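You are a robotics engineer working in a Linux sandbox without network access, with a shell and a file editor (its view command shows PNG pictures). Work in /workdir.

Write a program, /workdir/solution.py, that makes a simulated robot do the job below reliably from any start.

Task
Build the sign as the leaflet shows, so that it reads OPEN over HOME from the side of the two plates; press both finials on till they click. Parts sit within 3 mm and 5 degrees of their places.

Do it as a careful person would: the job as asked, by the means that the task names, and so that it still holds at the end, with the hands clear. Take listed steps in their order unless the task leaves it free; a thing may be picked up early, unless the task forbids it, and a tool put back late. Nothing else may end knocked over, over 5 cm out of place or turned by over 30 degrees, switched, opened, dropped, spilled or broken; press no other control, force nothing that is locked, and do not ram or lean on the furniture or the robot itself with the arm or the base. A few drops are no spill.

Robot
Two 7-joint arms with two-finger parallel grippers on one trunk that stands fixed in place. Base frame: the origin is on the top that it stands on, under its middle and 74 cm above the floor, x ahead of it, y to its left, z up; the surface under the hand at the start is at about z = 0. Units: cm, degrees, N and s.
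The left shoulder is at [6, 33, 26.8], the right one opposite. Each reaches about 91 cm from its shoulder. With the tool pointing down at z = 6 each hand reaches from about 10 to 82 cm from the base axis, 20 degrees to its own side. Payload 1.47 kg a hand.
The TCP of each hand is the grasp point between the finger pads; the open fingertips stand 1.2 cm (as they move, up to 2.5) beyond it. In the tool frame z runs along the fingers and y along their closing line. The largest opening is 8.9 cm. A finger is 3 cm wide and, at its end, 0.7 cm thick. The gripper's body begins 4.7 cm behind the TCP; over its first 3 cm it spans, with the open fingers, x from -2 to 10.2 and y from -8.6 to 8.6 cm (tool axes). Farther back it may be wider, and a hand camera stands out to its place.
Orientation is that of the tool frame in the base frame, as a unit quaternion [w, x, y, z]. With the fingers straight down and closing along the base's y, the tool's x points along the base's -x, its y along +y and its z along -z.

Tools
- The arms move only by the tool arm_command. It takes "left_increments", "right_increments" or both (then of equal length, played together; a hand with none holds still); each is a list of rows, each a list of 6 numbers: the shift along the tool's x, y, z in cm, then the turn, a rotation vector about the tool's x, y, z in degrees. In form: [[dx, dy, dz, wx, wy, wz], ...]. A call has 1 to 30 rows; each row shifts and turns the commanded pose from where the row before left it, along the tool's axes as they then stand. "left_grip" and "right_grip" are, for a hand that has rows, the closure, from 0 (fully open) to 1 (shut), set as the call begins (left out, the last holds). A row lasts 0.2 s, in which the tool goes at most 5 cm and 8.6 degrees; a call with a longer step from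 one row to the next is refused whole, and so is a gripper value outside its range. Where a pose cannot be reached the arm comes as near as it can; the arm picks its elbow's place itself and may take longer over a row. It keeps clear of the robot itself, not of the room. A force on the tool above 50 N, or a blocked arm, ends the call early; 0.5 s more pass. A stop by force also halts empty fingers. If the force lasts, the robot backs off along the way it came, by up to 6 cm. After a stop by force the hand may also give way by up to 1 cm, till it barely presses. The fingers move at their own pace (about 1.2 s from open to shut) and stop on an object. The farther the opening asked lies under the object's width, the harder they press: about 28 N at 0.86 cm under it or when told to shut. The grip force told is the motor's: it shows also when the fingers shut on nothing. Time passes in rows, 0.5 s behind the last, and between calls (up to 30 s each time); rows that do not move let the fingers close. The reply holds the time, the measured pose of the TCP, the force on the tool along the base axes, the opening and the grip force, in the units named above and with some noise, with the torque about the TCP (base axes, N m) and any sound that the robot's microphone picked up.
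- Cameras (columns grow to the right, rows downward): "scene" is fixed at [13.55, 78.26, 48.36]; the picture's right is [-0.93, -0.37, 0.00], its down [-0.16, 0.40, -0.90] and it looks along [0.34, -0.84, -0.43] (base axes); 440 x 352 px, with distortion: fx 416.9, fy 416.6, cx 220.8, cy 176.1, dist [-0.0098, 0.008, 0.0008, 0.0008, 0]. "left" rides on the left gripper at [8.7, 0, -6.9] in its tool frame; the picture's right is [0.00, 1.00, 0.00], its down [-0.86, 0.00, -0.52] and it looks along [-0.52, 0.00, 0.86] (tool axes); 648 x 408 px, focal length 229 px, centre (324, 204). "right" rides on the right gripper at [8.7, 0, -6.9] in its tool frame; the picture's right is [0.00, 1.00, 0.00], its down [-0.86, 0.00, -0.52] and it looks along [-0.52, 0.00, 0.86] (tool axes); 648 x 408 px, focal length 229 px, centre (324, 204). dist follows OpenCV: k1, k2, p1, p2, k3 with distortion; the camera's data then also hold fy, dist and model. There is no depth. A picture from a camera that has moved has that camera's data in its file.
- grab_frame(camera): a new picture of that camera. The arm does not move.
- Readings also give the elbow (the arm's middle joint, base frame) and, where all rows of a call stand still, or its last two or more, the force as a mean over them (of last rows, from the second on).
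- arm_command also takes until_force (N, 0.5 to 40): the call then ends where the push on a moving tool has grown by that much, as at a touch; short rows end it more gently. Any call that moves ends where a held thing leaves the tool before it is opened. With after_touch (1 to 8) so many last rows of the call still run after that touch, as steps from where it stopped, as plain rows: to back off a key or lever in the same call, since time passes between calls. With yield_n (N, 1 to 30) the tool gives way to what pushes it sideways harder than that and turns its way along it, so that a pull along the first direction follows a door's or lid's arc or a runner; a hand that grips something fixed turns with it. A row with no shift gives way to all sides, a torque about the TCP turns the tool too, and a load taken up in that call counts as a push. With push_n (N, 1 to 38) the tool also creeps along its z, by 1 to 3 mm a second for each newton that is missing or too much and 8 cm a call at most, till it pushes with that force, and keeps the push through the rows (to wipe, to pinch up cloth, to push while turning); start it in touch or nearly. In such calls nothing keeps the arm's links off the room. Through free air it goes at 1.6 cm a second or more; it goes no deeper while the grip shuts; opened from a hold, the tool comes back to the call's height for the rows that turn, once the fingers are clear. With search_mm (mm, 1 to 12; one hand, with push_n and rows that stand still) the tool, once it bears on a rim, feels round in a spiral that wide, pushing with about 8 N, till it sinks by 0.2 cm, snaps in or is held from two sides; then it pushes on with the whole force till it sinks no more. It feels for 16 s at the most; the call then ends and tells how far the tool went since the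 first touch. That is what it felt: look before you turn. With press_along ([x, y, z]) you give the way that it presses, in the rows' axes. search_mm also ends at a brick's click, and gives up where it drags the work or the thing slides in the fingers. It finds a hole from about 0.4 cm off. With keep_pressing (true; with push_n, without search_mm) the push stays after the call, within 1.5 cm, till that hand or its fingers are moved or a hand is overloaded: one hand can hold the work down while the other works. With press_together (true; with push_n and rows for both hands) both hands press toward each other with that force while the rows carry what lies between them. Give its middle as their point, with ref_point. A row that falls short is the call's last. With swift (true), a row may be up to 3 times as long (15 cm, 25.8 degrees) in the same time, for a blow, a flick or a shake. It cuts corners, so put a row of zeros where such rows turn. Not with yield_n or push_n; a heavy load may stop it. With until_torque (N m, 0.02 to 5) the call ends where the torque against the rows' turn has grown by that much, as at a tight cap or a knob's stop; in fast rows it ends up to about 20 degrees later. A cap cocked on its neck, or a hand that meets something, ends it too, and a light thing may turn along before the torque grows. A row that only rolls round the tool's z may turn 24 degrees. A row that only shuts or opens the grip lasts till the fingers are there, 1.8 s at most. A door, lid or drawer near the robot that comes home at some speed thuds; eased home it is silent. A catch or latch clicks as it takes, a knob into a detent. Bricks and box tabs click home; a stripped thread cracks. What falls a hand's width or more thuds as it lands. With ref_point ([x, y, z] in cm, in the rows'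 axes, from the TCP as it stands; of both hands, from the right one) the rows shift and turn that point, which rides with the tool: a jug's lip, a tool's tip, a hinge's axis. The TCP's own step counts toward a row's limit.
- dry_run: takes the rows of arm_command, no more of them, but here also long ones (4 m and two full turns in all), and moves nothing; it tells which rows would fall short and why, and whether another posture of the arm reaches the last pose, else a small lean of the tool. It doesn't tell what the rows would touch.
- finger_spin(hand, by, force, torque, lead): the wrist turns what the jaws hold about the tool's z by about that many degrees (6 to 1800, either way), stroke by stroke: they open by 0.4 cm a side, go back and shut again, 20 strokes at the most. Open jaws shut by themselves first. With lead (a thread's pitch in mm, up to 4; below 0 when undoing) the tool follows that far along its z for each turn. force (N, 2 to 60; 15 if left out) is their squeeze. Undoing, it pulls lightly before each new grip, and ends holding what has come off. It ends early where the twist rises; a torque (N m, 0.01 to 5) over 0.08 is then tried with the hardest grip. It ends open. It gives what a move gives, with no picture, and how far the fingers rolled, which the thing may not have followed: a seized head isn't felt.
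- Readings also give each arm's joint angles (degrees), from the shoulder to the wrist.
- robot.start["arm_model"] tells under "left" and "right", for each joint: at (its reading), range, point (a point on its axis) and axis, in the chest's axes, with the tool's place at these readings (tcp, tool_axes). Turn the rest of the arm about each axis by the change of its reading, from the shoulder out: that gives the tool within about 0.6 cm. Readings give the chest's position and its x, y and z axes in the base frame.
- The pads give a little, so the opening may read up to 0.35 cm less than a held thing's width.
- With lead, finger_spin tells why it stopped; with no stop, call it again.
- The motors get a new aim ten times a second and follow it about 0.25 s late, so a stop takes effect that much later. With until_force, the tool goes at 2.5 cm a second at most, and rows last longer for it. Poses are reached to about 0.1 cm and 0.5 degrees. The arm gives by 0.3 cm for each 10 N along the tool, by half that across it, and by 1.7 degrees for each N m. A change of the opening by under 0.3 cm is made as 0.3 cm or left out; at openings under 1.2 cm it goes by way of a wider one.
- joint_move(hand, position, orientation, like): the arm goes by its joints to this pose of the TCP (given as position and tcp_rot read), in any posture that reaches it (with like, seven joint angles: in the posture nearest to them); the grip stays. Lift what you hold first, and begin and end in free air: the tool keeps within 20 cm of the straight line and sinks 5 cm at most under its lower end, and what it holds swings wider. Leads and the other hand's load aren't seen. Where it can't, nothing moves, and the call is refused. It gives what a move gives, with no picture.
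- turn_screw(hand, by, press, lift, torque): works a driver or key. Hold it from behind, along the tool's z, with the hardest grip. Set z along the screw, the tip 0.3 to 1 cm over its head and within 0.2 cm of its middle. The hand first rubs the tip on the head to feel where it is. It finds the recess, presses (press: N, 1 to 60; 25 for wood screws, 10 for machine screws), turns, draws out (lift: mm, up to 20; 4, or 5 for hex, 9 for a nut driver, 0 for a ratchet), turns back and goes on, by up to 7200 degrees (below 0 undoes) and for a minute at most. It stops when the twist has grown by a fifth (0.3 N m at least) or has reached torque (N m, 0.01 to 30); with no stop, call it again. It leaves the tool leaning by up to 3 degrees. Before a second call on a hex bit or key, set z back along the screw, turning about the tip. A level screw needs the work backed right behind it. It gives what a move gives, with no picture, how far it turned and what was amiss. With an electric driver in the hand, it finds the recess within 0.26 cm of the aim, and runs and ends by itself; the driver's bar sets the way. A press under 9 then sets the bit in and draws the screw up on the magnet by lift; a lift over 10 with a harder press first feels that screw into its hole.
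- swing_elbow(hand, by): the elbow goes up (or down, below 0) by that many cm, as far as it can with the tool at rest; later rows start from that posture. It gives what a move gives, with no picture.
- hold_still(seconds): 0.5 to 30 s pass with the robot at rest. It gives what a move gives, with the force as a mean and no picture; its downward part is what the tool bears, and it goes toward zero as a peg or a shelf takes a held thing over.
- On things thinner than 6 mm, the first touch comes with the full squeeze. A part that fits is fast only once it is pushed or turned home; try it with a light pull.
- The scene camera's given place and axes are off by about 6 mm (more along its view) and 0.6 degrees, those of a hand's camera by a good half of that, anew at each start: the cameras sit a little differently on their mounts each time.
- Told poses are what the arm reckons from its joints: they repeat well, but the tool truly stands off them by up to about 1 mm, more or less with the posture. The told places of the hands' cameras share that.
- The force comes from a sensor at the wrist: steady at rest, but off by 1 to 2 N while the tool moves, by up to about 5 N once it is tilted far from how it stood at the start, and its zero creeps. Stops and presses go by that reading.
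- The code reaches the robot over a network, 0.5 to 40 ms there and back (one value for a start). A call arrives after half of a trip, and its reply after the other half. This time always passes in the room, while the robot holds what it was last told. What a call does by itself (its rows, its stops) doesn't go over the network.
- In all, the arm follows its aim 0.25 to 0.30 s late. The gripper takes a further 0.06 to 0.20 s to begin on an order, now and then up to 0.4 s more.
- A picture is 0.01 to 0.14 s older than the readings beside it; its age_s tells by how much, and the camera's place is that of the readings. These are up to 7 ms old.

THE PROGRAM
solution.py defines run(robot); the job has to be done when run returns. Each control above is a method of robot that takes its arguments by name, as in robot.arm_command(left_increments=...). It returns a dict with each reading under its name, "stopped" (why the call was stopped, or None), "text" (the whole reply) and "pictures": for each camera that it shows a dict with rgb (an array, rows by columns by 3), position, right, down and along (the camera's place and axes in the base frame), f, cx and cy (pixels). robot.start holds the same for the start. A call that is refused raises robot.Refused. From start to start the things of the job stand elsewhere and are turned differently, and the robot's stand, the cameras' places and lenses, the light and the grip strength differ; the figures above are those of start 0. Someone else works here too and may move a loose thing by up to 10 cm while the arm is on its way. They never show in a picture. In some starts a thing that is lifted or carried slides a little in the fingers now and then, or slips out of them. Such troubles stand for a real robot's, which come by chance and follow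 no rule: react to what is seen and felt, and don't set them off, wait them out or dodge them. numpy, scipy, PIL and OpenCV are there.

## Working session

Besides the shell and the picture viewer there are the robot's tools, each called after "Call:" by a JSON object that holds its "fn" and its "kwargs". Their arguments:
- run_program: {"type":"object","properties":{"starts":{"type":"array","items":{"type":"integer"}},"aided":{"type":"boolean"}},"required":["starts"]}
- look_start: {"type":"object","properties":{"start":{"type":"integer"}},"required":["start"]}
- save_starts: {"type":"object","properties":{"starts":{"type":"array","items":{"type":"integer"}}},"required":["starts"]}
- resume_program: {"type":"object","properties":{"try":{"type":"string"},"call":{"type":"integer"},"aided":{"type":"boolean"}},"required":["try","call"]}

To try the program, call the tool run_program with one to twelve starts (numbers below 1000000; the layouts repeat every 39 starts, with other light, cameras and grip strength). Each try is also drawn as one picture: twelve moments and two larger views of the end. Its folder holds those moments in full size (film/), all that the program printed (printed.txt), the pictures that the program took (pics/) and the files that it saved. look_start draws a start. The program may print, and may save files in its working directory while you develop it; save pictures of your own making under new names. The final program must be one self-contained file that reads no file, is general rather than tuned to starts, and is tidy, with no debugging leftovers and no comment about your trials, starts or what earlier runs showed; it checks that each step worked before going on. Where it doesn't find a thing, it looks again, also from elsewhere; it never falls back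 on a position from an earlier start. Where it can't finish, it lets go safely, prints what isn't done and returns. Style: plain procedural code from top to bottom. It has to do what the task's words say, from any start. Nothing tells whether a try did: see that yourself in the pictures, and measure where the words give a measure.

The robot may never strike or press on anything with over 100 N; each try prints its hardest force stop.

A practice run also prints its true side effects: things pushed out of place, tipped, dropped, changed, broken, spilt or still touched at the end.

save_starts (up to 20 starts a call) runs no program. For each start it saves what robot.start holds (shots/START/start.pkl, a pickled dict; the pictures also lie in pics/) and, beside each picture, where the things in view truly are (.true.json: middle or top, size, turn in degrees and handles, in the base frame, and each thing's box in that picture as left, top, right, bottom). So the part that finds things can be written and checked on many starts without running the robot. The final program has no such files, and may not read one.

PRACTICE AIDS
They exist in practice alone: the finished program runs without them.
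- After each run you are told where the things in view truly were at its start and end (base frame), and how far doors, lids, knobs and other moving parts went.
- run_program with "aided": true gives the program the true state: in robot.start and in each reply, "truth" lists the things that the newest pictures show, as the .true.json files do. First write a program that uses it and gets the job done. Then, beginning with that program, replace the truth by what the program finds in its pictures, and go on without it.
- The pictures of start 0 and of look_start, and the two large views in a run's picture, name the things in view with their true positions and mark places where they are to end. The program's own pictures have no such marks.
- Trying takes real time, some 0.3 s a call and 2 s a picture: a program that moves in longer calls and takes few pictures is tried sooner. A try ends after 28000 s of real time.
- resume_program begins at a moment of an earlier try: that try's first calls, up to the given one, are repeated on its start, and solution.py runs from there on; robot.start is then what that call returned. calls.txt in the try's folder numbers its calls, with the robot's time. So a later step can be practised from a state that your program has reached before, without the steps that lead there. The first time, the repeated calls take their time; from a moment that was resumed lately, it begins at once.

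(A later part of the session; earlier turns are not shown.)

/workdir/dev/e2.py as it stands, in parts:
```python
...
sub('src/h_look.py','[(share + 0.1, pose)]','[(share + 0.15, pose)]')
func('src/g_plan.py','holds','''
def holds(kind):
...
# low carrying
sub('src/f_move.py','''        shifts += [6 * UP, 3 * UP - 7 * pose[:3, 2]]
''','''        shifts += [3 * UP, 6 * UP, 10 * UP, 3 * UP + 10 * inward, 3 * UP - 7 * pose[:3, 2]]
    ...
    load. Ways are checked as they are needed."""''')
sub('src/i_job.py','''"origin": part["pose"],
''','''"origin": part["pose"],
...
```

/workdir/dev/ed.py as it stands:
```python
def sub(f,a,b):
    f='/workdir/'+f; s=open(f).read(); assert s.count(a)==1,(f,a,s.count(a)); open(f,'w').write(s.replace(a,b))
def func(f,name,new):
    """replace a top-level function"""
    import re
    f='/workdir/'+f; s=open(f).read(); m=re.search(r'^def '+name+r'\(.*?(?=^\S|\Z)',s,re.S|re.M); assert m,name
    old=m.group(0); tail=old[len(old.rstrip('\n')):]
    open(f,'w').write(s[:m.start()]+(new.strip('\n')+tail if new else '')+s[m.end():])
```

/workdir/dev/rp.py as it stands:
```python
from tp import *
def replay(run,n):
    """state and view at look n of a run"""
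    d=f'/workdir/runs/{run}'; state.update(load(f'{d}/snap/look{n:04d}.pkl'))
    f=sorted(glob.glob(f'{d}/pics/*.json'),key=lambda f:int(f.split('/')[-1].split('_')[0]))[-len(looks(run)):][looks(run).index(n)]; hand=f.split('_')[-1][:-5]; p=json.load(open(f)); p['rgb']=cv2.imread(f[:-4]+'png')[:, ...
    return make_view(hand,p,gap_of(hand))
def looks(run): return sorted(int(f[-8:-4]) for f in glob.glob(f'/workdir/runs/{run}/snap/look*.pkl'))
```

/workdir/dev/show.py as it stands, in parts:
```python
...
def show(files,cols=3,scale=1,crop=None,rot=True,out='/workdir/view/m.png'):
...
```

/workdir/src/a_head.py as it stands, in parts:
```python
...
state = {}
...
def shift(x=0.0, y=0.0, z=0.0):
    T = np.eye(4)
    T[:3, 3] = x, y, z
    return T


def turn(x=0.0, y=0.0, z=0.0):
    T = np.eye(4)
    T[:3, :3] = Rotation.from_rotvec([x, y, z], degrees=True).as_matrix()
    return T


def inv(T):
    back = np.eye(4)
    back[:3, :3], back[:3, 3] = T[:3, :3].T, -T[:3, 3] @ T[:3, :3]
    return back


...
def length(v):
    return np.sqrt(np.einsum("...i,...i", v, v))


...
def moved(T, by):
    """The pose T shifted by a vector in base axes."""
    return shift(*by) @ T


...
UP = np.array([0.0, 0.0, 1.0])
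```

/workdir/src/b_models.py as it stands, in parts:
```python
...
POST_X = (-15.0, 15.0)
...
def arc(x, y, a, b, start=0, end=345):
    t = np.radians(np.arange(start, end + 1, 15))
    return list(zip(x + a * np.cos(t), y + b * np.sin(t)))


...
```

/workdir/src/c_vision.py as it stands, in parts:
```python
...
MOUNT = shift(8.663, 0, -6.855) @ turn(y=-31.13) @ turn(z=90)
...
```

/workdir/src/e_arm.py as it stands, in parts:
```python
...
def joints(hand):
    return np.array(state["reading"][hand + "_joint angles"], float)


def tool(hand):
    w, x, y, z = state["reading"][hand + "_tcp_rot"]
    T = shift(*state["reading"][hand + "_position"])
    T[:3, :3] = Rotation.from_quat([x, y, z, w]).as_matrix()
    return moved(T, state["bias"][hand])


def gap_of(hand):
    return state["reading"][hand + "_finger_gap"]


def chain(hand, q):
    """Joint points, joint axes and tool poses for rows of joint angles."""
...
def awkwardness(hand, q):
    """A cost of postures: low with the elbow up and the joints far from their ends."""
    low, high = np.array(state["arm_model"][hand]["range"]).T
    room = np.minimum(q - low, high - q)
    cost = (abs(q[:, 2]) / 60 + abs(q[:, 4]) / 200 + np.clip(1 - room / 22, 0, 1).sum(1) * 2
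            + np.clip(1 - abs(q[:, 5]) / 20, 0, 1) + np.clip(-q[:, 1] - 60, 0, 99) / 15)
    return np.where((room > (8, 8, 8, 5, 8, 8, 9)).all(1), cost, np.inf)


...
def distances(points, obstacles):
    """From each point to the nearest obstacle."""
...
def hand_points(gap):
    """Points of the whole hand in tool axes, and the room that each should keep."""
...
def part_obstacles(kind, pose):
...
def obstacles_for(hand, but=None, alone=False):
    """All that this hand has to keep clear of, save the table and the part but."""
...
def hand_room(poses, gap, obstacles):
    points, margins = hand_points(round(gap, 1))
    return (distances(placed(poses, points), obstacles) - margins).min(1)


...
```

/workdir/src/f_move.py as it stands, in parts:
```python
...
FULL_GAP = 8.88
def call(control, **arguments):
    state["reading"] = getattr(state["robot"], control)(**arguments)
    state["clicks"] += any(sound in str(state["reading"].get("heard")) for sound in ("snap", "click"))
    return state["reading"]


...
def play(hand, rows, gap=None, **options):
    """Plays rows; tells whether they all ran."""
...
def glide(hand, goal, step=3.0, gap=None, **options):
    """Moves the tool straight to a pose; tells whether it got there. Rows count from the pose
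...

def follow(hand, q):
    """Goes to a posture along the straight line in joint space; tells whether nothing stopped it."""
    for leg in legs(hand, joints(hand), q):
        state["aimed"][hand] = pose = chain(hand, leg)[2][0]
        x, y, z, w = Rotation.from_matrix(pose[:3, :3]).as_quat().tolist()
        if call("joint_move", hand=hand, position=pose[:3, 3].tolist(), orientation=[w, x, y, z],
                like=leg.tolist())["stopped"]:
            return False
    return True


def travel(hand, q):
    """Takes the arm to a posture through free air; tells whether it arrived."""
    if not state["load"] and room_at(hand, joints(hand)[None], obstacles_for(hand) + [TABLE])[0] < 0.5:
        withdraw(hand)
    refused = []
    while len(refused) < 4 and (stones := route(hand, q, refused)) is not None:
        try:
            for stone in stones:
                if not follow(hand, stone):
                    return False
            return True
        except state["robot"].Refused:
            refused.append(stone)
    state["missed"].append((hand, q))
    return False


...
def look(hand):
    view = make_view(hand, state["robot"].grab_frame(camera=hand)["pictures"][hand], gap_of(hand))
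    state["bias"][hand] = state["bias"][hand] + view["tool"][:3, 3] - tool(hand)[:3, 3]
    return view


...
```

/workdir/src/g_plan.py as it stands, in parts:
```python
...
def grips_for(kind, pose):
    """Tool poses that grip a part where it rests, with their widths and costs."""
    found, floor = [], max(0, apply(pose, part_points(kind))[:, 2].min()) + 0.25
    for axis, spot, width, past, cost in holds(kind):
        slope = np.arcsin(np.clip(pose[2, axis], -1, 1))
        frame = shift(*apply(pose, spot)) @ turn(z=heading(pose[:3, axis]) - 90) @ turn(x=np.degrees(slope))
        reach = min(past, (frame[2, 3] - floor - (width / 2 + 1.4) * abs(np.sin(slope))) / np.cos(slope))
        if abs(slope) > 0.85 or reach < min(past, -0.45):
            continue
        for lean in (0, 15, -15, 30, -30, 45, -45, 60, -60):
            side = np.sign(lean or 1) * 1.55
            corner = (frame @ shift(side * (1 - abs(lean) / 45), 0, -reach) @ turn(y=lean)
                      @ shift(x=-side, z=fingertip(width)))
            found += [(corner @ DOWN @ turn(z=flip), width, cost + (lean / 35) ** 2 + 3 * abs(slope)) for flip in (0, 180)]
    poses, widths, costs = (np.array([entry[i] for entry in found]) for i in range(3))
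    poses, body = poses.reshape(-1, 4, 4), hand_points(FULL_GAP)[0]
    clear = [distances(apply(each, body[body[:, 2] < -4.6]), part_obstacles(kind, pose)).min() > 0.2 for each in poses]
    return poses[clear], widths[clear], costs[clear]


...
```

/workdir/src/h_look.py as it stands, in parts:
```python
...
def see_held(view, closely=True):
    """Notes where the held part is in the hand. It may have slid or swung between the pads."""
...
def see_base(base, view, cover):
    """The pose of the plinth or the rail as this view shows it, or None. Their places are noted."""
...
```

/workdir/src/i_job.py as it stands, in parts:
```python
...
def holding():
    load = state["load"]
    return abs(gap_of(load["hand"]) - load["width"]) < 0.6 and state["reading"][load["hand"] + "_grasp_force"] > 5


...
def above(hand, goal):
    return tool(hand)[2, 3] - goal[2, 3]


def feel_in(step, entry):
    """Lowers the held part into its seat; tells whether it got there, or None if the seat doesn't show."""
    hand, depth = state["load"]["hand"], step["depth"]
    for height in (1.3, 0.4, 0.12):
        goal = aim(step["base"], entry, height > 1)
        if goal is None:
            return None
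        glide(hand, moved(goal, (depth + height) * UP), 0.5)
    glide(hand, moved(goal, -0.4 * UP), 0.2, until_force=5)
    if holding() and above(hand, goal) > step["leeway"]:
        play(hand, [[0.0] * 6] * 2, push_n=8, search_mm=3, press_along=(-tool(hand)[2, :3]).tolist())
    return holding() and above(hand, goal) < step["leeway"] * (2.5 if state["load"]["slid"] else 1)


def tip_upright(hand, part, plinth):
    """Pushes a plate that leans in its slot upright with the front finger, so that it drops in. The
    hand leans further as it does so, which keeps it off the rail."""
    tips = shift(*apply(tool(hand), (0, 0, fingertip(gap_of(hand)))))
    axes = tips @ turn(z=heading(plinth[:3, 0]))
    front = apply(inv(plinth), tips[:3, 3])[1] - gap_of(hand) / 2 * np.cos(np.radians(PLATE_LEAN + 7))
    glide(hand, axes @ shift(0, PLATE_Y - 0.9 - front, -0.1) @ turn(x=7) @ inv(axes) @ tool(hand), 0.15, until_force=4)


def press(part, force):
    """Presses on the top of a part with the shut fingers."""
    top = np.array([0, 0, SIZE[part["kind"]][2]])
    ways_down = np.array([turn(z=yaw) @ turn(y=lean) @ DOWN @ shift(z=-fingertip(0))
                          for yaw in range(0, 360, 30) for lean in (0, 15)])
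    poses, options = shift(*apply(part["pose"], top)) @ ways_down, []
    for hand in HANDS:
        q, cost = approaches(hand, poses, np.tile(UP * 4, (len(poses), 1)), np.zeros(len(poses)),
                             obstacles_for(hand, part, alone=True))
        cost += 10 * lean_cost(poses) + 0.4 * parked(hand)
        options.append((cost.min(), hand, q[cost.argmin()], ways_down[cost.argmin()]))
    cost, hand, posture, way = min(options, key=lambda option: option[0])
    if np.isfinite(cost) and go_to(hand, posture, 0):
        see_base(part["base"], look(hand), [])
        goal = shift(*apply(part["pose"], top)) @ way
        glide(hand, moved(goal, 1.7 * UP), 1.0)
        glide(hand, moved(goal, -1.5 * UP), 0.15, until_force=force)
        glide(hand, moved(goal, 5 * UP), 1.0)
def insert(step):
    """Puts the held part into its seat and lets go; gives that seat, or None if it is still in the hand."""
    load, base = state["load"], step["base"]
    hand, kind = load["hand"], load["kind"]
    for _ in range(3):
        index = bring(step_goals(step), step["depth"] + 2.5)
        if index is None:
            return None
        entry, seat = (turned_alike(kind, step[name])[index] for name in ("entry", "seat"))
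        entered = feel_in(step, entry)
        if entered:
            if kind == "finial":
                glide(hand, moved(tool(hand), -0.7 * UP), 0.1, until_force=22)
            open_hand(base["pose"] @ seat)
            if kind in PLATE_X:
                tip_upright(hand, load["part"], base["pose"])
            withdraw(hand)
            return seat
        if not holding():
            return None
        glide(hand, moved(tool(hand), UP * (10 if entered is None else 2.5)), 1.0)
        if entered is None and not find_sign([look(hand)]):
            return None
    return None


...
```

```bash
cd /workdir/dev; export OMP_NUM_THREADS=1 OPENBLAS_NUM_THREADS=1; cat > e3.py <<'E'
from ed import *
func('src/f_move.py','legs','''
def straight(hand, a, b):
    """Whether the tool goes fairly straight along a line in joint space."""
    path = chain(hand, np.linspace(a, b, 11))[2][:, :3, 3]
    chord = np.linspace(path[0], path[-1], 11)
    return length(path - chord).max() < 14 and path[:, 2].min() > min(path[0, 2], path[-1, 2]) - 3.5


def joint_move(hand, q):
    """Asks for a move to a posture; tells whether the robot took it on."""
    pose = chain(hand, q)[2][0]
    x, y, z, w = Rotation.from_matrix(pose[:3, :3]).as_quat().tolist()
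    try:
        call("joint_move", hand=hand, position=pose[:3, 3].tolist(), orientation=[w, x, y, z], like=q.tolist())
    except state["robot"].Refused:
        return False
    state["aimed"][hand] = pose
    return True
''')
func('src/f_move.py','follow','''
def follow(hand, q):
    """Goes to a posture along the straight line in joint space, in legs as long as the robot takes.
    Tells whether it arrived, or gives None if a move was stopped."""
    for _ in range(7):
        start = joints(hand)
        for share in (1, 0.7, 0.5, 0.35, 0.2, 0.1):
            leg = start + share * (q - start)
            if straight(hand, start, leg) and joint_move(hand, leg):
                break
        else:
            return False
        if state["reading"]["stopped"]:
            return None
        if length(np.diff(chain(hand, [leg, joints(hand)])[0], axis=0)).max() > 6:
            return False
        if share == 1:
            return True
    return False
''')
sub('src/f_move.py','''        try:
            for stone in stones:
                if not follow(hand, stone):
                    return False
            return True
        except state["robot"].Refused:
            refused.append(stone)
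''','''        for stone in stones:
            arrived = abs(stone - joints(hand)).max() < 0.5 or follow(hand, stone)
            if not arrived:
                break
        if arrived is not False:
            return bool(arrived)
        refused.append(stone)
''')
sub('src/e_arm.py','+ np.clip(1 - abs(q[:, 5]) / 20, 0, 1) +','+ np.clip(1 - q[:, 5] / 20, 0, 1.5) +')
sub('src/g_plan.py','''    return poses[clear], widths[clear], costs[clear]''','''    costs += 0.5 * np.maximum(7 - distances((poses @ MOUNT)[:, :3, 3], part_obstacles(kind, pose)), 0)
    return poses[clear], widths[clear], costs[clear]''')
sub('src/g_plan.py','''    poses, widths, costs = (np.array([entry[i] for entry in found]) for i in range(3))
    poses, body = poses.reshape(-1, 4, 4), hand_points(FULL_GAP)[0]
''','''    if not found:
        return np.zeros((0, 4, 4)), np.zeros(0), np.zeros(0)
    poses, widths, costs = map(np.array, zip(*found))
    body = hand_points(FULL_GAP)[0]
''')
sub('src/i_job.py','glide(hand, moved(tool(hand), -0.7 * UP), 0.1, until_force=22)','glide(hand, moved(tool(hand), -UP), 0.1, until_force=25)')
func('src/i_job.py','aim','''
def base_in_sight(base, closely=True):
    """Takes a new picture: notes how the part is held, and gives the pose of its base or None."""
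    load = state["load"]
    view = look(load["hand"])
    if not holding():
        return None
    see_held(view, closely)
    return see_base(base, view, part_obstacles(load["kind"], view["tool"] @ load["pose"]))
''')
func('src/i_job.py','feel_in','''
def feel_in(step, entry):
    """Lowers the held part into its seat; tells whether it got there, or None if the seat doesn't show."""
    load, depth = state["load"], step["depth"]
    hand = load["hand"]
    for height in (1.3, 0.4, 0.12):
        shown = base_in_sight(step["base"], height > 1)
        if shown is None:
            return None
        goal = shown @ entry @ inv(load["pose"])
        glide(hand, moved(goal, (depth + height) * UP), 0.5)
    glide(hand, moved(goal, -0.4 * UP), 0.2, until_force=5)
    if holding() and above(hand, goal) > step["leeway"]:
        play(hand, [[0.0] * 6] * 2, push_n=8, search_mm=3, press_along=(-tool(hand)[2, :3]).tolist())
    return holding() and above(hand, goal) < step["leeway"] * (2.5 if load["slid"] else 1)


def try_tips(hand, goals, rise):
    """Lowers the tool to each of these poses in turn, from rise above it, till nothing stops it on
    the way; gives the index of that one, or None. Sliding would only drag the loose posts along."""
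    for index, goal in enumerate(goals):
        glide(hand, moved(goal, rise * UP), 0.5)
        glide(hand, goal, 0.2, until_force=2.5)
        if not holding():
            return None
        if above(hand, goal) < 0.25:
            return index
        glide(hand, moved(tool(hand), 0.5 * UP), 0.5)
    return None


def feel_onto_pins(step, entry):
    """Lowers the held rail onto the posts, one end first. It hides them, so they are seen from both
    sides beforehand. Tells whether it got there, or None if the posts don't show."""
    load, plinth = state["load"], step["base"]
    hand, start, sights = load["hand"], tool(load["hand"]), []
    for side in (1, -1):
        aside = moved(start, side * 7 * plinth["pose"][:3, 1])
        if hand_room(aside[None], gap_of(hand), obstacles_for(hand))[0] > 1 and glide(hand, aside, 2.0):
            sights.append(base_in_sight(plinth))
    sights = [pose for pose in sights if pose is not None]
    if not (glide(hand, start, 2.0) and sights):
        return None
    see_held(look(hand))
    seat = halfway(sights[0], sights[-1]) @ entry
    first, grip = shift(POST_X[0], 0, 0), inv(first) @ inv(load["pose"])
    shifts = [(0, 0)] + arc(0, 0, 0.2, 0.2)[::4] + arc(0, 0, 0.38, 0.38)[::2]
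    ends = [seat @ first @ shift(x, y, step["depth"] - 0.7) for x, y in shifts]
    index = try_tips(hand, [end @ turn(y=-2.4) @ grip for end in ends], 1.1)
    if index is None:
        return False
    ends = [ends[index] @ turn(z=0.35 * k) for k in (0, 1, -1, 2, -2, 3, -3)]
    index = try_tips(hand, [end @ grip for end in ends], 1.1)
    if index is None:
        return False
    goal = moved(ends[index] @ grip, (0.7 - step["depth"]) * UP)
    glide(hand, moved(goal, -0.4 * UP), 0.2, until_force=8)
    return holding() and above(hand, goal) < 2 * step["leeway"]
''')
E
echo
```

```text
(no output)
```

```bash
cd /workdir/dev; export OMP_NUM_THREADS=1 OPENBLAS_NUM_THREADS=1; cat > t40.py <<'E'
from rp import *
C=load('/workdir/runs/020_start55/calls.pkl')
for n in [*range(221,241),*range(398,406)]:
    k,a,r,_=C[n-1]
    if k=='arm_command': print(n,[x for x in a if 'until' in x or 'search' in x],r['left_position'],r['left_contact_force'],r['left_moment'])
E
python3 t40.py
```

```text
223 [] [39.65, -1.21, 18.85] [0.6, -0.6, -0.3] [0.04, 0.09, 0.03]
225 [] [39.73, -1.2, 17.99] [0.3, -0.5, -0.5] [0.03, 0.04, 0.02]
227 [] [39.74, -1.2, 17.73] [0.6, -0.7, -0.8] [0.07, 0.09, 0.03]
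228 ['until_force'] [39.8, -1.21, 17.52] [0.3, -0.4, 0.9] [0.14, 0.05, 0.02]
229 ['search_mm'] [40.11, -1.28, 17.54] [0.4, 0.0, 7.6] [0.23, 0.13, 0.03]
230 [] [40.09, -1.11, 19.59] [0.4, -0.7, -0.8] [0.07, 0.05, 0.02]
233 [] [39.76, -1.2, 18.89] [0.5, -0.5, -0.5] [0.04, 0.08, 0.02]
235 [] [39.78, -1.21, 17.97] [0.7, -1.0, -0.5] [0.11, 0.09, 0.03]
237 [] [39.78, -1.23, 17.71] [0.6, -1.0, -0.5] [0.11, 0.07, 0.02]
238 ['until_force'] [39.83, -1.26, 17.51] [0.3, -0.9, 1.0] [0.1, 0.07, 0.02]
239 ['search_mm'] [39.88, -1.53, 17.56] [0.2, 0.0, 7.3] [0.2, 0.09, 0.05]
240 [] [39.79, -1.4, 19.56] [0.6, -0.9, -1.2] [0.12, 0.08, 0.03]
398 [] [39.79, -1.24, 19.0] [0.7, -1.1, -0.9] [0.14, 0.1, 0.03]
400 [] [39.82, -1.23, 18.15] [0.7, -1.4, -0.9] [0.19, 0.1, 0.03]
402 [] [39.77, -1.19, 17.83] [0.8, -1.1, -1.1] [0.14, 0.11, 0.04]
403 ['until_force'] [39.84, -1.24, 16.67] [0.3, -0.4, 1.4] [-0.14, 0.05, 0.0]
404 ['search_mm'] [39.85, -1.04, 13.98] [0.7, -1.5, 0.6] [0.15, 0.14, 0.07]
405 [] [39.86, -1.04, 13.97] [0.9, -1.4, 0.3] [0.18, 0.13, 0.05]
```

```bash
cd /workdir && wc -l src/*.py dev/hooks.py dev/e3.py && cat src/a_head.py src/b_models.py
```

```text
    70 src/a_head.py
   164 src/b_models.py
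   201 src/c_vision.py
   255 src/d_find.py
   240 src/e_arm.py
   225 src/f_move.py
   183 src/g_plan.py
   226 src/h_look.py
   293 src/i_job.py
   102 dev/hooks.py
   135 dev/e3.py
  2094 total
"""Builds the OPEN HOME sign in the order of its leaflet.

The hand cameras find the parts by matching solid models to the edges in the
pictures. Each part is then gripped, looked at in the hand, felt into its place
and checked there. Lengths are in cm, angles in degrees, poses are 4 x 4 matrices.
"""
from functools import lru_cache

import cv2
import numpy as np
from scipy.optimize import linear_sum_assignment
from scipy.sparse.csgraph import shortest_path
from scipy.spatial.transform import Rotation

HANDS = ("left", "right")
state = {}


# ---------------------------------------------------------------- poses

def shift(x=0.0, y=0.0, z=0.0):
    T = np.eye(4)
    T[:3, 3] = x, y, z
    return T


def turn(x=0.0, y=0.0, z=0.0):
    T = np.eye(4)
    T[:3, :3] = Rotation.from_rotvec([x, y, z], degrees=True).as_matrix()
    return T


def inv(T):
    back = np.eye(4)
    back[:3, :3], back[:3, 3] = T[:3, :3].T, -T[:3, 3] @ T[:3, :3]
    return back


def apply(T, points):
    return np.asarray(points, float) @ T[:3, :3].T + T[:3, 3]


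def rotvec(T):
    return Rotation.from_matrix(T[:3, :3]).as_rotvec(degrees=True)


def length(v):
    return np.sqrt(np.einsum("...i,...i", v, v))


def unit(v):
    return v / (length(v)[..., None] + 1e-12)


def heading(v):
    return np.degrees(np.arctan2(v[1], v[0]))


def moved(T, by):
    """The pose T shifted by a vector in base axes."""
    return shift(*by) @ T


def twist(step):
    return shift(*step[:3]) @ turn(*step[3:])


DOWN = turn(y=180)
UP = np.array([0.0, 0.0, 1.0])


# ---------------------------------------------------------------- the kit
# A part's frame lies in the middle of its underside: x to the reader's right,
# y away from the reader, z up.

SIZE = {"plinth": (35.0, 11.2, 3.0), "rail": (33.6, 3.4, 2.2), "post": (1.8, 1.8, 13.0),
        "finial": (2.7, 2.7, 3.4), "day": (12.0, 1.6, 3.6), "time": (7.0, 1.6, 3.6),
        "leaflet": (42.0, 19.3, 26.5), **dict.fromkeys("HOMEPN", (4.4, 1.8, 6.9))}
COLOUR = {"plinth": "wood", "rail": "wood", "post": "blue", "finial": "blue",
          "day": "red", "time": "green", **dict.fromkeys("HOMEPN", "white")}
SYMMETRY = {"post": 4, "finial": 12, **dict.fromkeys(("H", "O", "M", "rail", "day", "time"), 2)}
LETTER_X = (-9.3, -3.1, 3.1, 9.3)
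POST_X = (-15.0, 15.0)
ROW_Y, PLATE_Y = 1.6, -3.6
PLATE_X = {"day": -4.5, "time": 7.0}
PLAY = 0.1
FOOT, GLYPH_THICKNESS = 1.6, 1.4
SHOULDER, PIN_RADIUS = 9.4, 0.45
BALL_RADIUS, COLLAR_RADIUS, COLLAR_HEIGHT, BORE_RADIUS = 1.33, 1.12, 0.86, 0.58
BALL = np.array([0.0, 0.0, 2.05])
LEAFLET_FACE, LEAFLET_LEAN = 31.0, 29.7


def arc(x, y, a, b, start=0, end=345):
    t = np.radians(np.arange(start, end + 1, 15))
    return list(zip(x + a * np.cos(t), y + b * np.sin(t)))


def oblong(x, y, width, depth):
    a, b = width / 2, depth / 2
    return [(x - a, y - b), (x + a, y - b), (x + a, y + b), (x - a, y + b)]


# Outlines run anticlockwise, holes clockwise.
GLYPHS = {
    "H": [[(-2.08, 1.6), (-1.05, 1.6), (-1.05, 4.05), (1.05, 4.05), (1.05, 1.6), (2.08, 1.6), (2.08, 6.9),
           (1.05, 6.9), (1.05, 5), (-1.05, 5), (-1.05, 6.9), (-2.08, 6.9)]],
    "O": [arc(0, 4.22, 2.16, 2.68), arc(0, 4.22, 1.1, 1.65)[::-1]],
    "M": [[(-2.08, 1.6), (-1.07, 1.6), (-1.07, 4.4), (-0.53, 3.1), (0.53, 3.1), (1.07, 4.4), (1.07, 1.6),
           (2.08, 1.6), (2.08, 6.9), (0.85, 6.9), (0, 4.55), (-0.85, 6.9), (-2.08, 6.9)]],
    "E": [[(-2.08, 1.6), (2.08, 1.6), (2.08, 2.8), (-1.04, 2.8), (-1.04, 3.85), (1.5, 3.85), (1.5, 4.9),
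           (-1.04, 4.9), (-1.04, 5.92), (2.08, 5.92), (2.08, 6.9), (-2.08, 6.9)]],
    "P": [[(-2.05, 1.6), (-1, 1.6), (-1, 3.66), *arc(0.45, 5.28, 1.62, 1.62, -90, 90), (-2.05, 6.9)],
          [(-1, 4.68), *arc(0.45, 5.28, 0.6, 0.6, -90, 90), (-1, 5.88)][::-1]],
    "N": [[(-2.08, 1.6), (-1.05, 1.6), (-1.05, 5.1), (0.83, 1.6), (2.08, 1.6), (2.08, 6.9), (1.05, 6.9),
           (1.05, 3.45), (-0.82, 6.9), (-2.08, 6.9)]],
}


def edge(a, b, normal_a, normal_b, step):
    """Samples of an edge, as rows of point, direction and the normals of its two faces."""
    a, b = np.array(a, float), np.array(b, float)
    n = max(1, int(round(length(b - a) / step)))
    points = a + np.outer((np.arange(n) + 0.5) / n, b - a)
    return np.stack(np.broadcast_arrays(points, unit(b - a), normal_a, normal_b), 1)


def prism(loop, low, high, step):
    """Edges of an outline in x and y that is drawn out along z."""
    corners = np.c_[np.array(loop, float), np.zeros(len(loop))]
    ahead = np.roll(corners, -1, 0)
    normals = np.cross(unit(ahead - corners), UP)
    rows = []
    for a, b, normal, before in zip(corners, ahead, normals, np.roll(normals, 1, 0)):
        rows.append(edge(a + low * UP, b + low * UP, normal, -UP, step))
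        rows.append(edge(a + high * UP, b + high * UP, normal, UP, step))
        if np.cross(before, normal)[2] > 0.01:
            rows.append(edge(a + low * UP, a + high * UP, normal, before, step))
    return np.concatenate(rows)


def rim(loop, z, step, facing=UP):
    """Edges round an opening in a level face."""
    return np.concatenate([edge((*a, z), (*b, z), facing, facing, step)
                           for a, b in zip(loop, loop[1:] + loop[:1])])


@lru_cache(None)
def edges_of(kind):
    width, depth, height = SIZE[kind]
    if kind in GLYPHS:
        glyph = np.concatenate([prism(loop, -GLYPH_THICKNESS / 2, GLYPH_THICKNESS / 2, 0.45)
                                for loop in GLYPHS[kind]]) @ turn(x=90)[:3, :3].T
        return np.concatenate([glyph[glyph[:, 0, 2] > FOOT + 0.05],
                               prism(oblong(0, 0, width, depth), 0, FOOT, 0.45)])
    if kind == "plinth":
        slots = [oblong(x, ROW_Y, 4.4 + PLAY, 1.8 + PLAY) for x in LETTER_X]
        slots += [oblong(x, ROW_Y, 1.8 + PLAY, 1.8 + PLAY) for x in POST_X]
        slots += [oblong(x, PLATE_Y, SIZE[k][0] + PLAY, 1.6 + PLAY) for k, x in PLATE_X.items()]
        return np.concatenate([rim(oblong(0, 0, width, depth), height, 1.0)]
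                              + [rim(slot, height, 0.4) for slot in slots])
    if kind == "rail":
        slots = [oblong(x, 0, 4.4 + PLAY, 1.8 + PLAY) for x in LETTER_X]
        slots += [arc(x, 0, 0.58, 0.58) for x in POST_X]
        return np.concatenate([prism(oblong(0, 0, width, depth), 0, height, 0.8)]
                              + [rim(slot, height, 0.4) for slot in slots])
    if kind == "leaflet":
        return rim(oblong(0, LEAFLET_FACE / 2 + 0.2, width, LEAFLET_FACE - 0.2), 0.3, 0.7) @ turn(x=90 - LEAFLET_LEAN)[:3, :3].T
    if kind == "post":
        return prism(oblong(0, 0, width, depth), 0, SHOULDER, 0.35)
    if kind == "finial":
        return np.concatenate([prism(arc(0, 0, COLLAR_RADIUS, COLLAR_RADIUS), 0, COLLAR_HEIGHT, 0.3),
                               rim(arc(0, 0, BORE_RADIUS, BORE_RADIUS)[::2], 0, 1.0, -UP)])
    return prism(oblong(0, 0, width, depth), 0, height, 0.4)


@lru_cache(None)
def glyph_mask(kind):
    """The letter's face in 0.5 mm cells, a little shrunk."""
    mask = np.zeros((160, 120), np.uint8)
    cv2.fillPoly(mask, [np.int32(np.round(np.array(loop) * 20 + (60, 10))) for loop in GLYPHS[kind]], 1)
    return cv2.erode(mask, np.ones((3, 3), np.uint8)) > 0


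def inside(kind, p):
    """Which points lie within the part, for parts that can hide their own edges."""
    x, y, z = p[..., 0], p[..., 1], p[..., 2]
    if kind in GLYPHS:
        face = glyph_mask(kind)[np.clip(z * 20 + 10.5, 0, 159).astype(int),
                                np.clip(x * 20 + 60.5, 0, 119).astype(int)]
        return ((face & (abs(y) < GLYPH_THICKNESS / 2 - 0.03))
                | ((abs(x) < 2.17) & (abs(y) < 0.87) & (z > 0.03) & (z < FOOT - 0.03)))
    if kind == "finial":
        return ((length(p - BALL) < BALL_RADIUS - 0.03)
                | ((np.hypot(x, y) < COLLAR_RADIUS - 0.04) & (z > 0.03) & (z < COLLAR_HEIGHT - 0.03)))
    return (abs(x) < 0.87) & (abs(y) < 0.87) & (z > 0.03) & (z < SHOULDER - 0.03)


def ball_outline(centre, radius, eye, count):
    sight = unit(eye - centre)
    side = unit(np.cross(sight, (0.13, 0.29, 0.95)))
    t = np.linspace(0, 2 * np.pi, count, endpoint=False)[:, None]
    out = np.cos(t) * side + np.sin(t) * np.cross(sight, side)
    lean = radius / length(eye - centre)
    return centre + radius * (out * np.sqrt(max(0, 1 - lean ** 2)) + lean * sight), np.cross(sight, out)


def shaft_outline(radius, low, high, eye, count):
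    side = unit(np.cross(eye, UP)) * radius
    axis = np.outer(np.linspace(low, high, count), UP)
    return np.concatenate([axis + side, axis - side]), np.tile(UP, (2 * count, 1))


def outline(kind, eye):
    """Points and directions of the edges that are seen from eye, in the part's frame."""
    rows = edges_of(kind)
    facing = np.einsum("nij,nj->ni", rows[:, 2:], unit(eye - rows[:, 0]))
    rounded = abs((rows[:, 2] * rows[:, 3]).sum(1) - 0.95) < 0.045
    rows = rows[np.where(rounded, facing.prod(1) < 0, facing.max(1) > 0.1)]
    pieces = [(rows[:, 0], rows[:, 1])]
    if kind == "finial":
        pieces += [ball_outline(BALL, BALL_RADIUS, eye, 36)]
    if kind == "post":
        tip = SIZE["post"][2] - PIN_RADIUS
        points, directions = ball_outline(tip * UP, PIN_RADIUS, eye, 12)
        pieces += [shaft_outline(PIN_RADIUS, SHOULDER + 0.2, tip, eye, 10),
                   (points[points[:, 2] > tip], directions[points[:, 2] > tip])]
    points, directions = (np.concatenate(column) for column in zip(*pieces))
    if kind in GLYPHS or kind in ("finial", "post"):
        rays = points[:, None] + unit(eye - points)[:, None] * 0.15 * 1.3 ** np.arange(14)[:, None]
        seen = ~inside(kind, rays).any(1)
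        points, directions = points[seen], directions[seen]
    return points, directions
```

```bash
cd /workdir && cat src/i_job.py
```

```text
# ---------------------------------------------------------------- handling parts

def holding():
    load = state["load"]
    return abs(gap_of(load["hand"]) - load["width"]) < 0.6 and state["reading"][load["hand"] + "_grasp_force"] > 5


def take(part, plan):
    """Grips a part and lifts it; tells whether it is in the hand."""
    hand, spot = plan["hand"], middle_of(part["kind"], part["pose"])[:3, 3]
    if not go_to(hand, plan["posture"], plan["width"] + JAW_PLAY):
        return False
    for share in (0.45, 0, None):
        view = look(hand)
        gone = [each for each in loose() if (not still_there(each, view) if each is part else vanished(each, view))]
        if share is not None and not gone:
            goal = moved(part["pose"] @ plan["grip"], share * plan["out"])
            gone = [] if glide(hand, goal, 1.2, **({} if share else {"until_force": 6})) else [part]
        if gone:
            withdraw(hand)
            find_again(gone, spot, False)
            return False
    play(hand, [[0.0] * 6], 0)
    state["load"] = {"part": part, "kind": part["kind"], "hand": hand, "width": plan["width"], "origin": part["pose"],
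                     "slid": False,
                     "pose": inv(moved(part["pose"] @ plan["grip"], UP * (tool(hand) - goal)[2, 3])) @ part["pose"]}
    part["pose"] = None
    if holding() and glide(hand, moved(tool(hand), plan["out"]), 1.5) and holding():
        see_held(look(hand))
        return True
    give_up_load()
    return False


def bring(goals, rise):
    """Carries the held part to above one of the goal poses; gives the index of that pose, or None."""
    load = state["load"]
    for _ in range(2):
        (index,), (posture,), (cost,) = put_options(load["hand"], load["part"], inv(load["pose"])[None],
                                                    np.array([load["width"]]), goals, rise)
        if holding() and np.isfinite(cost) and travel(load["hand"], posture) and holding():
            return index
    return None


def open_hand(pose):
    """Releases the held part, which is then at this pose."""
    load, state["load"] = state["load"], None
    set_gap(load["hand"], load["width"] + RELEASE_PLAY)
    load["part"]["pose"] = pose


def put_down(places):
    """Sets the held part down at one of these places; tells whether it did."""
    load = state["load"]
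    hand, index = load["hand"], bring(places, 4)
    if index is None:
        return False
    see_held(look(hand))
    goal = places[index] @ inv(load["pose"])
    glide(hand, moved(goal, 0.7 * UP), 1.2)
    glide(hand, moved(goal, -0.4 * UP), 0.2, until_force=3)
    if not holding():
        return False
    open_hand(places[index])
    withdraw(hand)
    return True


def give_up_load():
    """Frees the hand: it sets its part down in the open, or where it was, or just below. A part
    that has left the hand in another way is looked for."""
    load = state["load"]
    hand = load["hand"]
    if holding() and put_down(np.r_[open_places(load["part"]), load["origin"][None]]):
        return
    if holding():
        glide(hand, moved(tool(hand), -tool(hand)[2, 3] * UP), 0.5, until_force=3)
    spot = tool(hand)[:3, 3]
    open_hand(None)
    withdraw(hand)
    find_again([load["part"]], spot, True)


def move_over(part, places):
    """Takes a part to one of these places on the table; tells whether there was a way to try."""
    plan = plan_carry(part, places, 4)
    if plan and take(part, plan) and not put_down(places):
        give_up_load()
    return plan is not None


def clear_round(part):
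    """Moves the nearest loose neighbour of a part away; tells whether there was a way to try."""
    points = apply(part["pose"], part_points(part["kind"]))
    gaps = [(distances(points, part_obstacles(each["kind"], each["pose"])).min(), each)
            for each in loose() if each is not part]
    return any(move_over(each, open_places(each)) for gap, each in sorted(gaps, key=lambda pair: pair[0]) if gap < 8)


# ---------------------------------------------------------------- seating parts

def aim(base, entry, closely):
    """The tool pose that brings the held part to entry on its base, as a new picture shows them."""
    load = state["load"]
    view = look(load["hand"])
    if not holding():
        return None
    see_held(view, closely)
    shown = see_base(base, view, part_obstacles(load["kind"], view["tool"] @ load["pose"]))
    return None if shown is None else shown @ entry @ inv(load["pose"])


def above(hand, goal):
    return tool(hand)[2, 3] - goal[2, 3]


def feel_in(step, entry):
    """Lowers the held part into its seat; tells whether it got there, or None if the seat doesn't show."""
    hand, depth = state["load"]["hand"], step["depth"]
    for height in (1.3, 0.4, 0.12):
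        goal = aim(step["base"], entry, height > 1)
        if goal is None:
            return None
        glide(hand, moved(goal, (depth + height) * UP), 0.5)
    glide(hand, moved(goal, -0.4 * UP), 0.2, until_force=5)
    if holding() and above(hand, goal) > step["leeway"]:
        play(hand, [[0.0] * 6] * 2, push_n=8, search_mm=3, press_along=(-tool(hand)[2, :3]).tolist())
    return holding() and above(hand, goal) < step["leeway"] * (2.5 if state["load"]["slid"] else 1)


def tip_upright(hand, part, plinth):
    """Pushes a plate that leans in its slot upright with the front finger, so that it drops in. The
    hand leans further as it does so, which keeps it off the rail."""
    tips = shift(*apply(tool(hand), (0, 0, fingertip(gap_of(hand)))))
    axes = tips @ turn(z=heading(plinth[:3, 0]))
    front = apply(inv(plinth), tips[:3, 3])[1] - gap_of(hand) / 2 * np.cos(np.radians(PLATE_LEAN + 7))
    glide(hand, axes @ shift(0, PLATE_Y - 0.9 - front, -0.1) @ turn(x=7) @ inv(axes) @ tool(hand), 0.15, until_force=4)


def press(part, force):
    """Presses on the top of a part with the shut fingers."""
    top = np.array([0, 0, SIZE[part["kind"]][2]])
    ways_down = np.array([turn(z=yaw) @ turn(y=lean) @ DOWN @ shift(z=-fingertip(0))
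                          for yaw in range(0, 360, 30) for lean in (0, 15)])
    poses, options = shift(*apply(part["pose"], top)) @ ways_down, []
    for hand in HANDS:
        q, cost = approaches(hand, poses, np.tile(UP * 4, (len(poses), 1)), np.zeros(len(poses)),
                             obstacles_for(hand, part, alone=True))
        cost += 10 * lean_cost(poses) + 0.4 * parked(hand)
        options.append((cost.min(), hand, q[cost.argmin()], ways_down[cost.argmin()]))
    cost, hand, posture, way = min(options, key=lambda option: option[0])
    if np.isfinite(cost) and go_to(hand, posture, 0):
        see_base(part["base"], look(hand), [])
        goal = shift(*apply(part["pose"], top)) @ way
        glide(hand, moved(goal, 1.7 * UP), 1.0)
        glide(hand, moved(goal, -1.5 * UP), 0.15, until_force=force)
        glide(hand, moved(goal, 5 * UP), 1.0)


def insert(step):
    """Puts the held part into its seat and lets go; gives that seat, or None if it is still in the hand."""
    load, base = state["load"], step["base"]
    hand, kind = load["hand"], load["kind"]
    for _ in range(3):
        index = bring(step_goals(step), step["depth"] + 2.5)
        if index is None:
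            return None
        entry, seat = (turned_alike(kind, step[name])[index] for name in ("entry", "seat"))
        entered = feel_in(step, entry)
        if entered:
            if kind == "finial":
                glide(hand, moved(tool(hand), -0.7 * UP), 0.1, until_force=22)
            open_hand(base["pose"] @ seat)
            if kind in PLATE_X:
                tip_upright(hand, load["part"], base["pose"])
            withdraw(hand)
            return seat
        if not holding():
            return None
        glide(hand, moved(tool(hand), UP * (10 if entered is None else 2.5)), 1.0)
        if entered is None and not find_sign([look(hand)]):
            return None
    return None


def confirm(part, base, seat, hand):
    """Looks at a part that was just put in, if need be from other sides. Notes it as seated if it
    is, and else finds out where it is."""
    kind, views = part["kind"], [look(hand)]
    for azimuth in (60, 120, None):
        if views and sits(part, base, seat, views[-1]):
            part.update(base=base, seat=seat, pose=base["pose"] @ seat)
            state["seated"].append(part)
            return True
        if azimuth:
            views += visit([viewpoint(middle_of(kind, part["pose"])[:3, 3], heading(base["pose"][:3, 0]) + azimuth,
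                                      12, 15, (0, -25, 25))])
    cover = cover_for(part)
    poses = [refine(kind, moved(part["pose"], height * UP), views, ANYHOW, reaches=(8, 6, 4, 3, 2, 2), cover=cover)
             for height in (0, 0.8, 1.6)]
    part["pose"] = max(poses, key=lambda pose: match(kind, pose, views, cover))
    if match(kind, part["pose"], views, cover)[1] < LEAST_MATCH[COLOUR[kind]]:
        find_again([part], part["pose"][:3, 3], True)
    return False


# ---------------------------------------------------------------- the job

PLATE_LEAN = 20


def leaflet_steps():
    """For each step: the part, the base that takes it and its seat there; the pose in which it is
    let go, how deep it has gone in by then and how far above that it may stop."""
    plinth, rail = state["parts"][:2]
    row = shift(0, ROW_Y, SIZE["plinth"][2] - SLOT_DEPTH)
    top = shift(z=SIZE["rail"][2])
    pin = SIZE["post"][2] - SHOULDER
    steps = [(kind, plinth, row @ shift(x), SLOT_DEPTH) for kind, x in zip("HOME", LETTER_X)]
    steps += [("post", plinth, row @ shift(x), SLOT_DEPTH) for x in POST_X]
    steps += [("rail", plinth, row @ shift(z=SHOULDER), pin)]
    steps += [("finial", rail, top @ shift(x), pin - top[2, 3]) for x in POST_X]
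    steps += [(kind, rail, top @ shift(x, 0, -SLOT_DEPTH), SLOT_DEPTH) for kind, x in zip("OPEN", LETTER_X)]
    steps = [{"kind": kind, "base": base, "seat": seat, "entry": seat, "depth": depth,
              "leeway": 0.5 if kind == "finial" else 0.3} for kind, base, seat, depth in steps]
    return steps + [{"kind": kind, "base": plinth, "seat": shift(x, PLATE_Y, row[2, 3]), "depth": 0.5, "leeway": 0.1,
                     "entry": shift(x, PLATE_Y + 0.25, 2.77) @ turn(x=PLATE_LEAN)} for kind, x in PLATE_X.items()]


def step_goals(step):
    return turned_alike(step["kind"], step["base"]["pose"] @ step["entry"])


def attempt(step):
    """Makes one move towards a step of the leaflet: gives the part if that seated it, False if
    there is more to try, and None if nothing can be done."""
    kind, goals, rise = step["kind"], step_goals(step), step["depth"] + 2.5
    if not any(part["kind"] == kind for part in loose()):
        return False if lost() and look_all_over([], True) else None
    shut_in = shut_in_by(kind, step["base"]["pose"] @ step["seat"])
    parts = [part for part in shut_in if part["kind"] == kind] or [part for part in loose() if part["kind"] == kind]
    plan, part = min(((plan_carry(part, goals, rise), part) for part in parts),
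                     key=lambda pair: pair[0]["cost"] if pair[0] else np.inf)
    if any(move_over(each, open_places(each)) or clear_round(each) for each in shut_in if each is not part):
        return False
    if (plan is None or plan["cost"] > HARD_CARRY and not part.get("stopped_over")):
        part["stopped_over"] = True
        if move_over(part, stopovers(part, goals, rise)):
            return False
    if plan is None:
        return False if clear_round(part) else None
    if not take(part, plan):
        return False
    seat = insert(step)
    if seat is None:
        give_up_load()
        return False
    return confirm(part, step["base"], seat, plan["hand"]) and part


def build(step):
    """Does one step of the leaflet; tells whether it is done."""
    clicks = state["clicks"]
    for _ in range(10):
        part = attempt(step)
        if part is not False:
            break
    if part and step["kind"] == "finial":
        for force in (30, 40):
            if state["clicks"] == clicks:
                press(part, force)
        return state["clicks"] > clicks
    return bool(part)


def run(robot):
    kinds = ["plinth", "rail", "day", "time", "post", "post", "finial", "finial", *"HOMEOPEN"]
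    state.update(robot=robot, reading=robot.start, arm_model=robot.start["arm_model"],
                 chest=np.array(robot.start["chest position"]), leaflet=None, sides=(-44, 46), calibrated=False,
                 parts=[{"kind": kind, "pose": None} for kind in kinds], seated=[], load=None, missed=[], clicks=0,
                 dice=np.random.default_rng(0), aimed=dict.fromkeys(HANDS, np.eye(4)),
                 camera_error=dict.fromkeys(HANDS, np.eye(4)), bias=dict.fromkeys(HANDS, np.zeros(3)))
    steps = leaflet_steps()
    if find_plinth():
        look_all_over([], False)
        while steps and build(steps[0]):
            steps.pop(0)
        for hand in sorted(HANDS, key=parked):
            park(hand)
    print("Not done: " + ", ".join(step["kind"] for step in steps) if steps else "The sign is built.")
```

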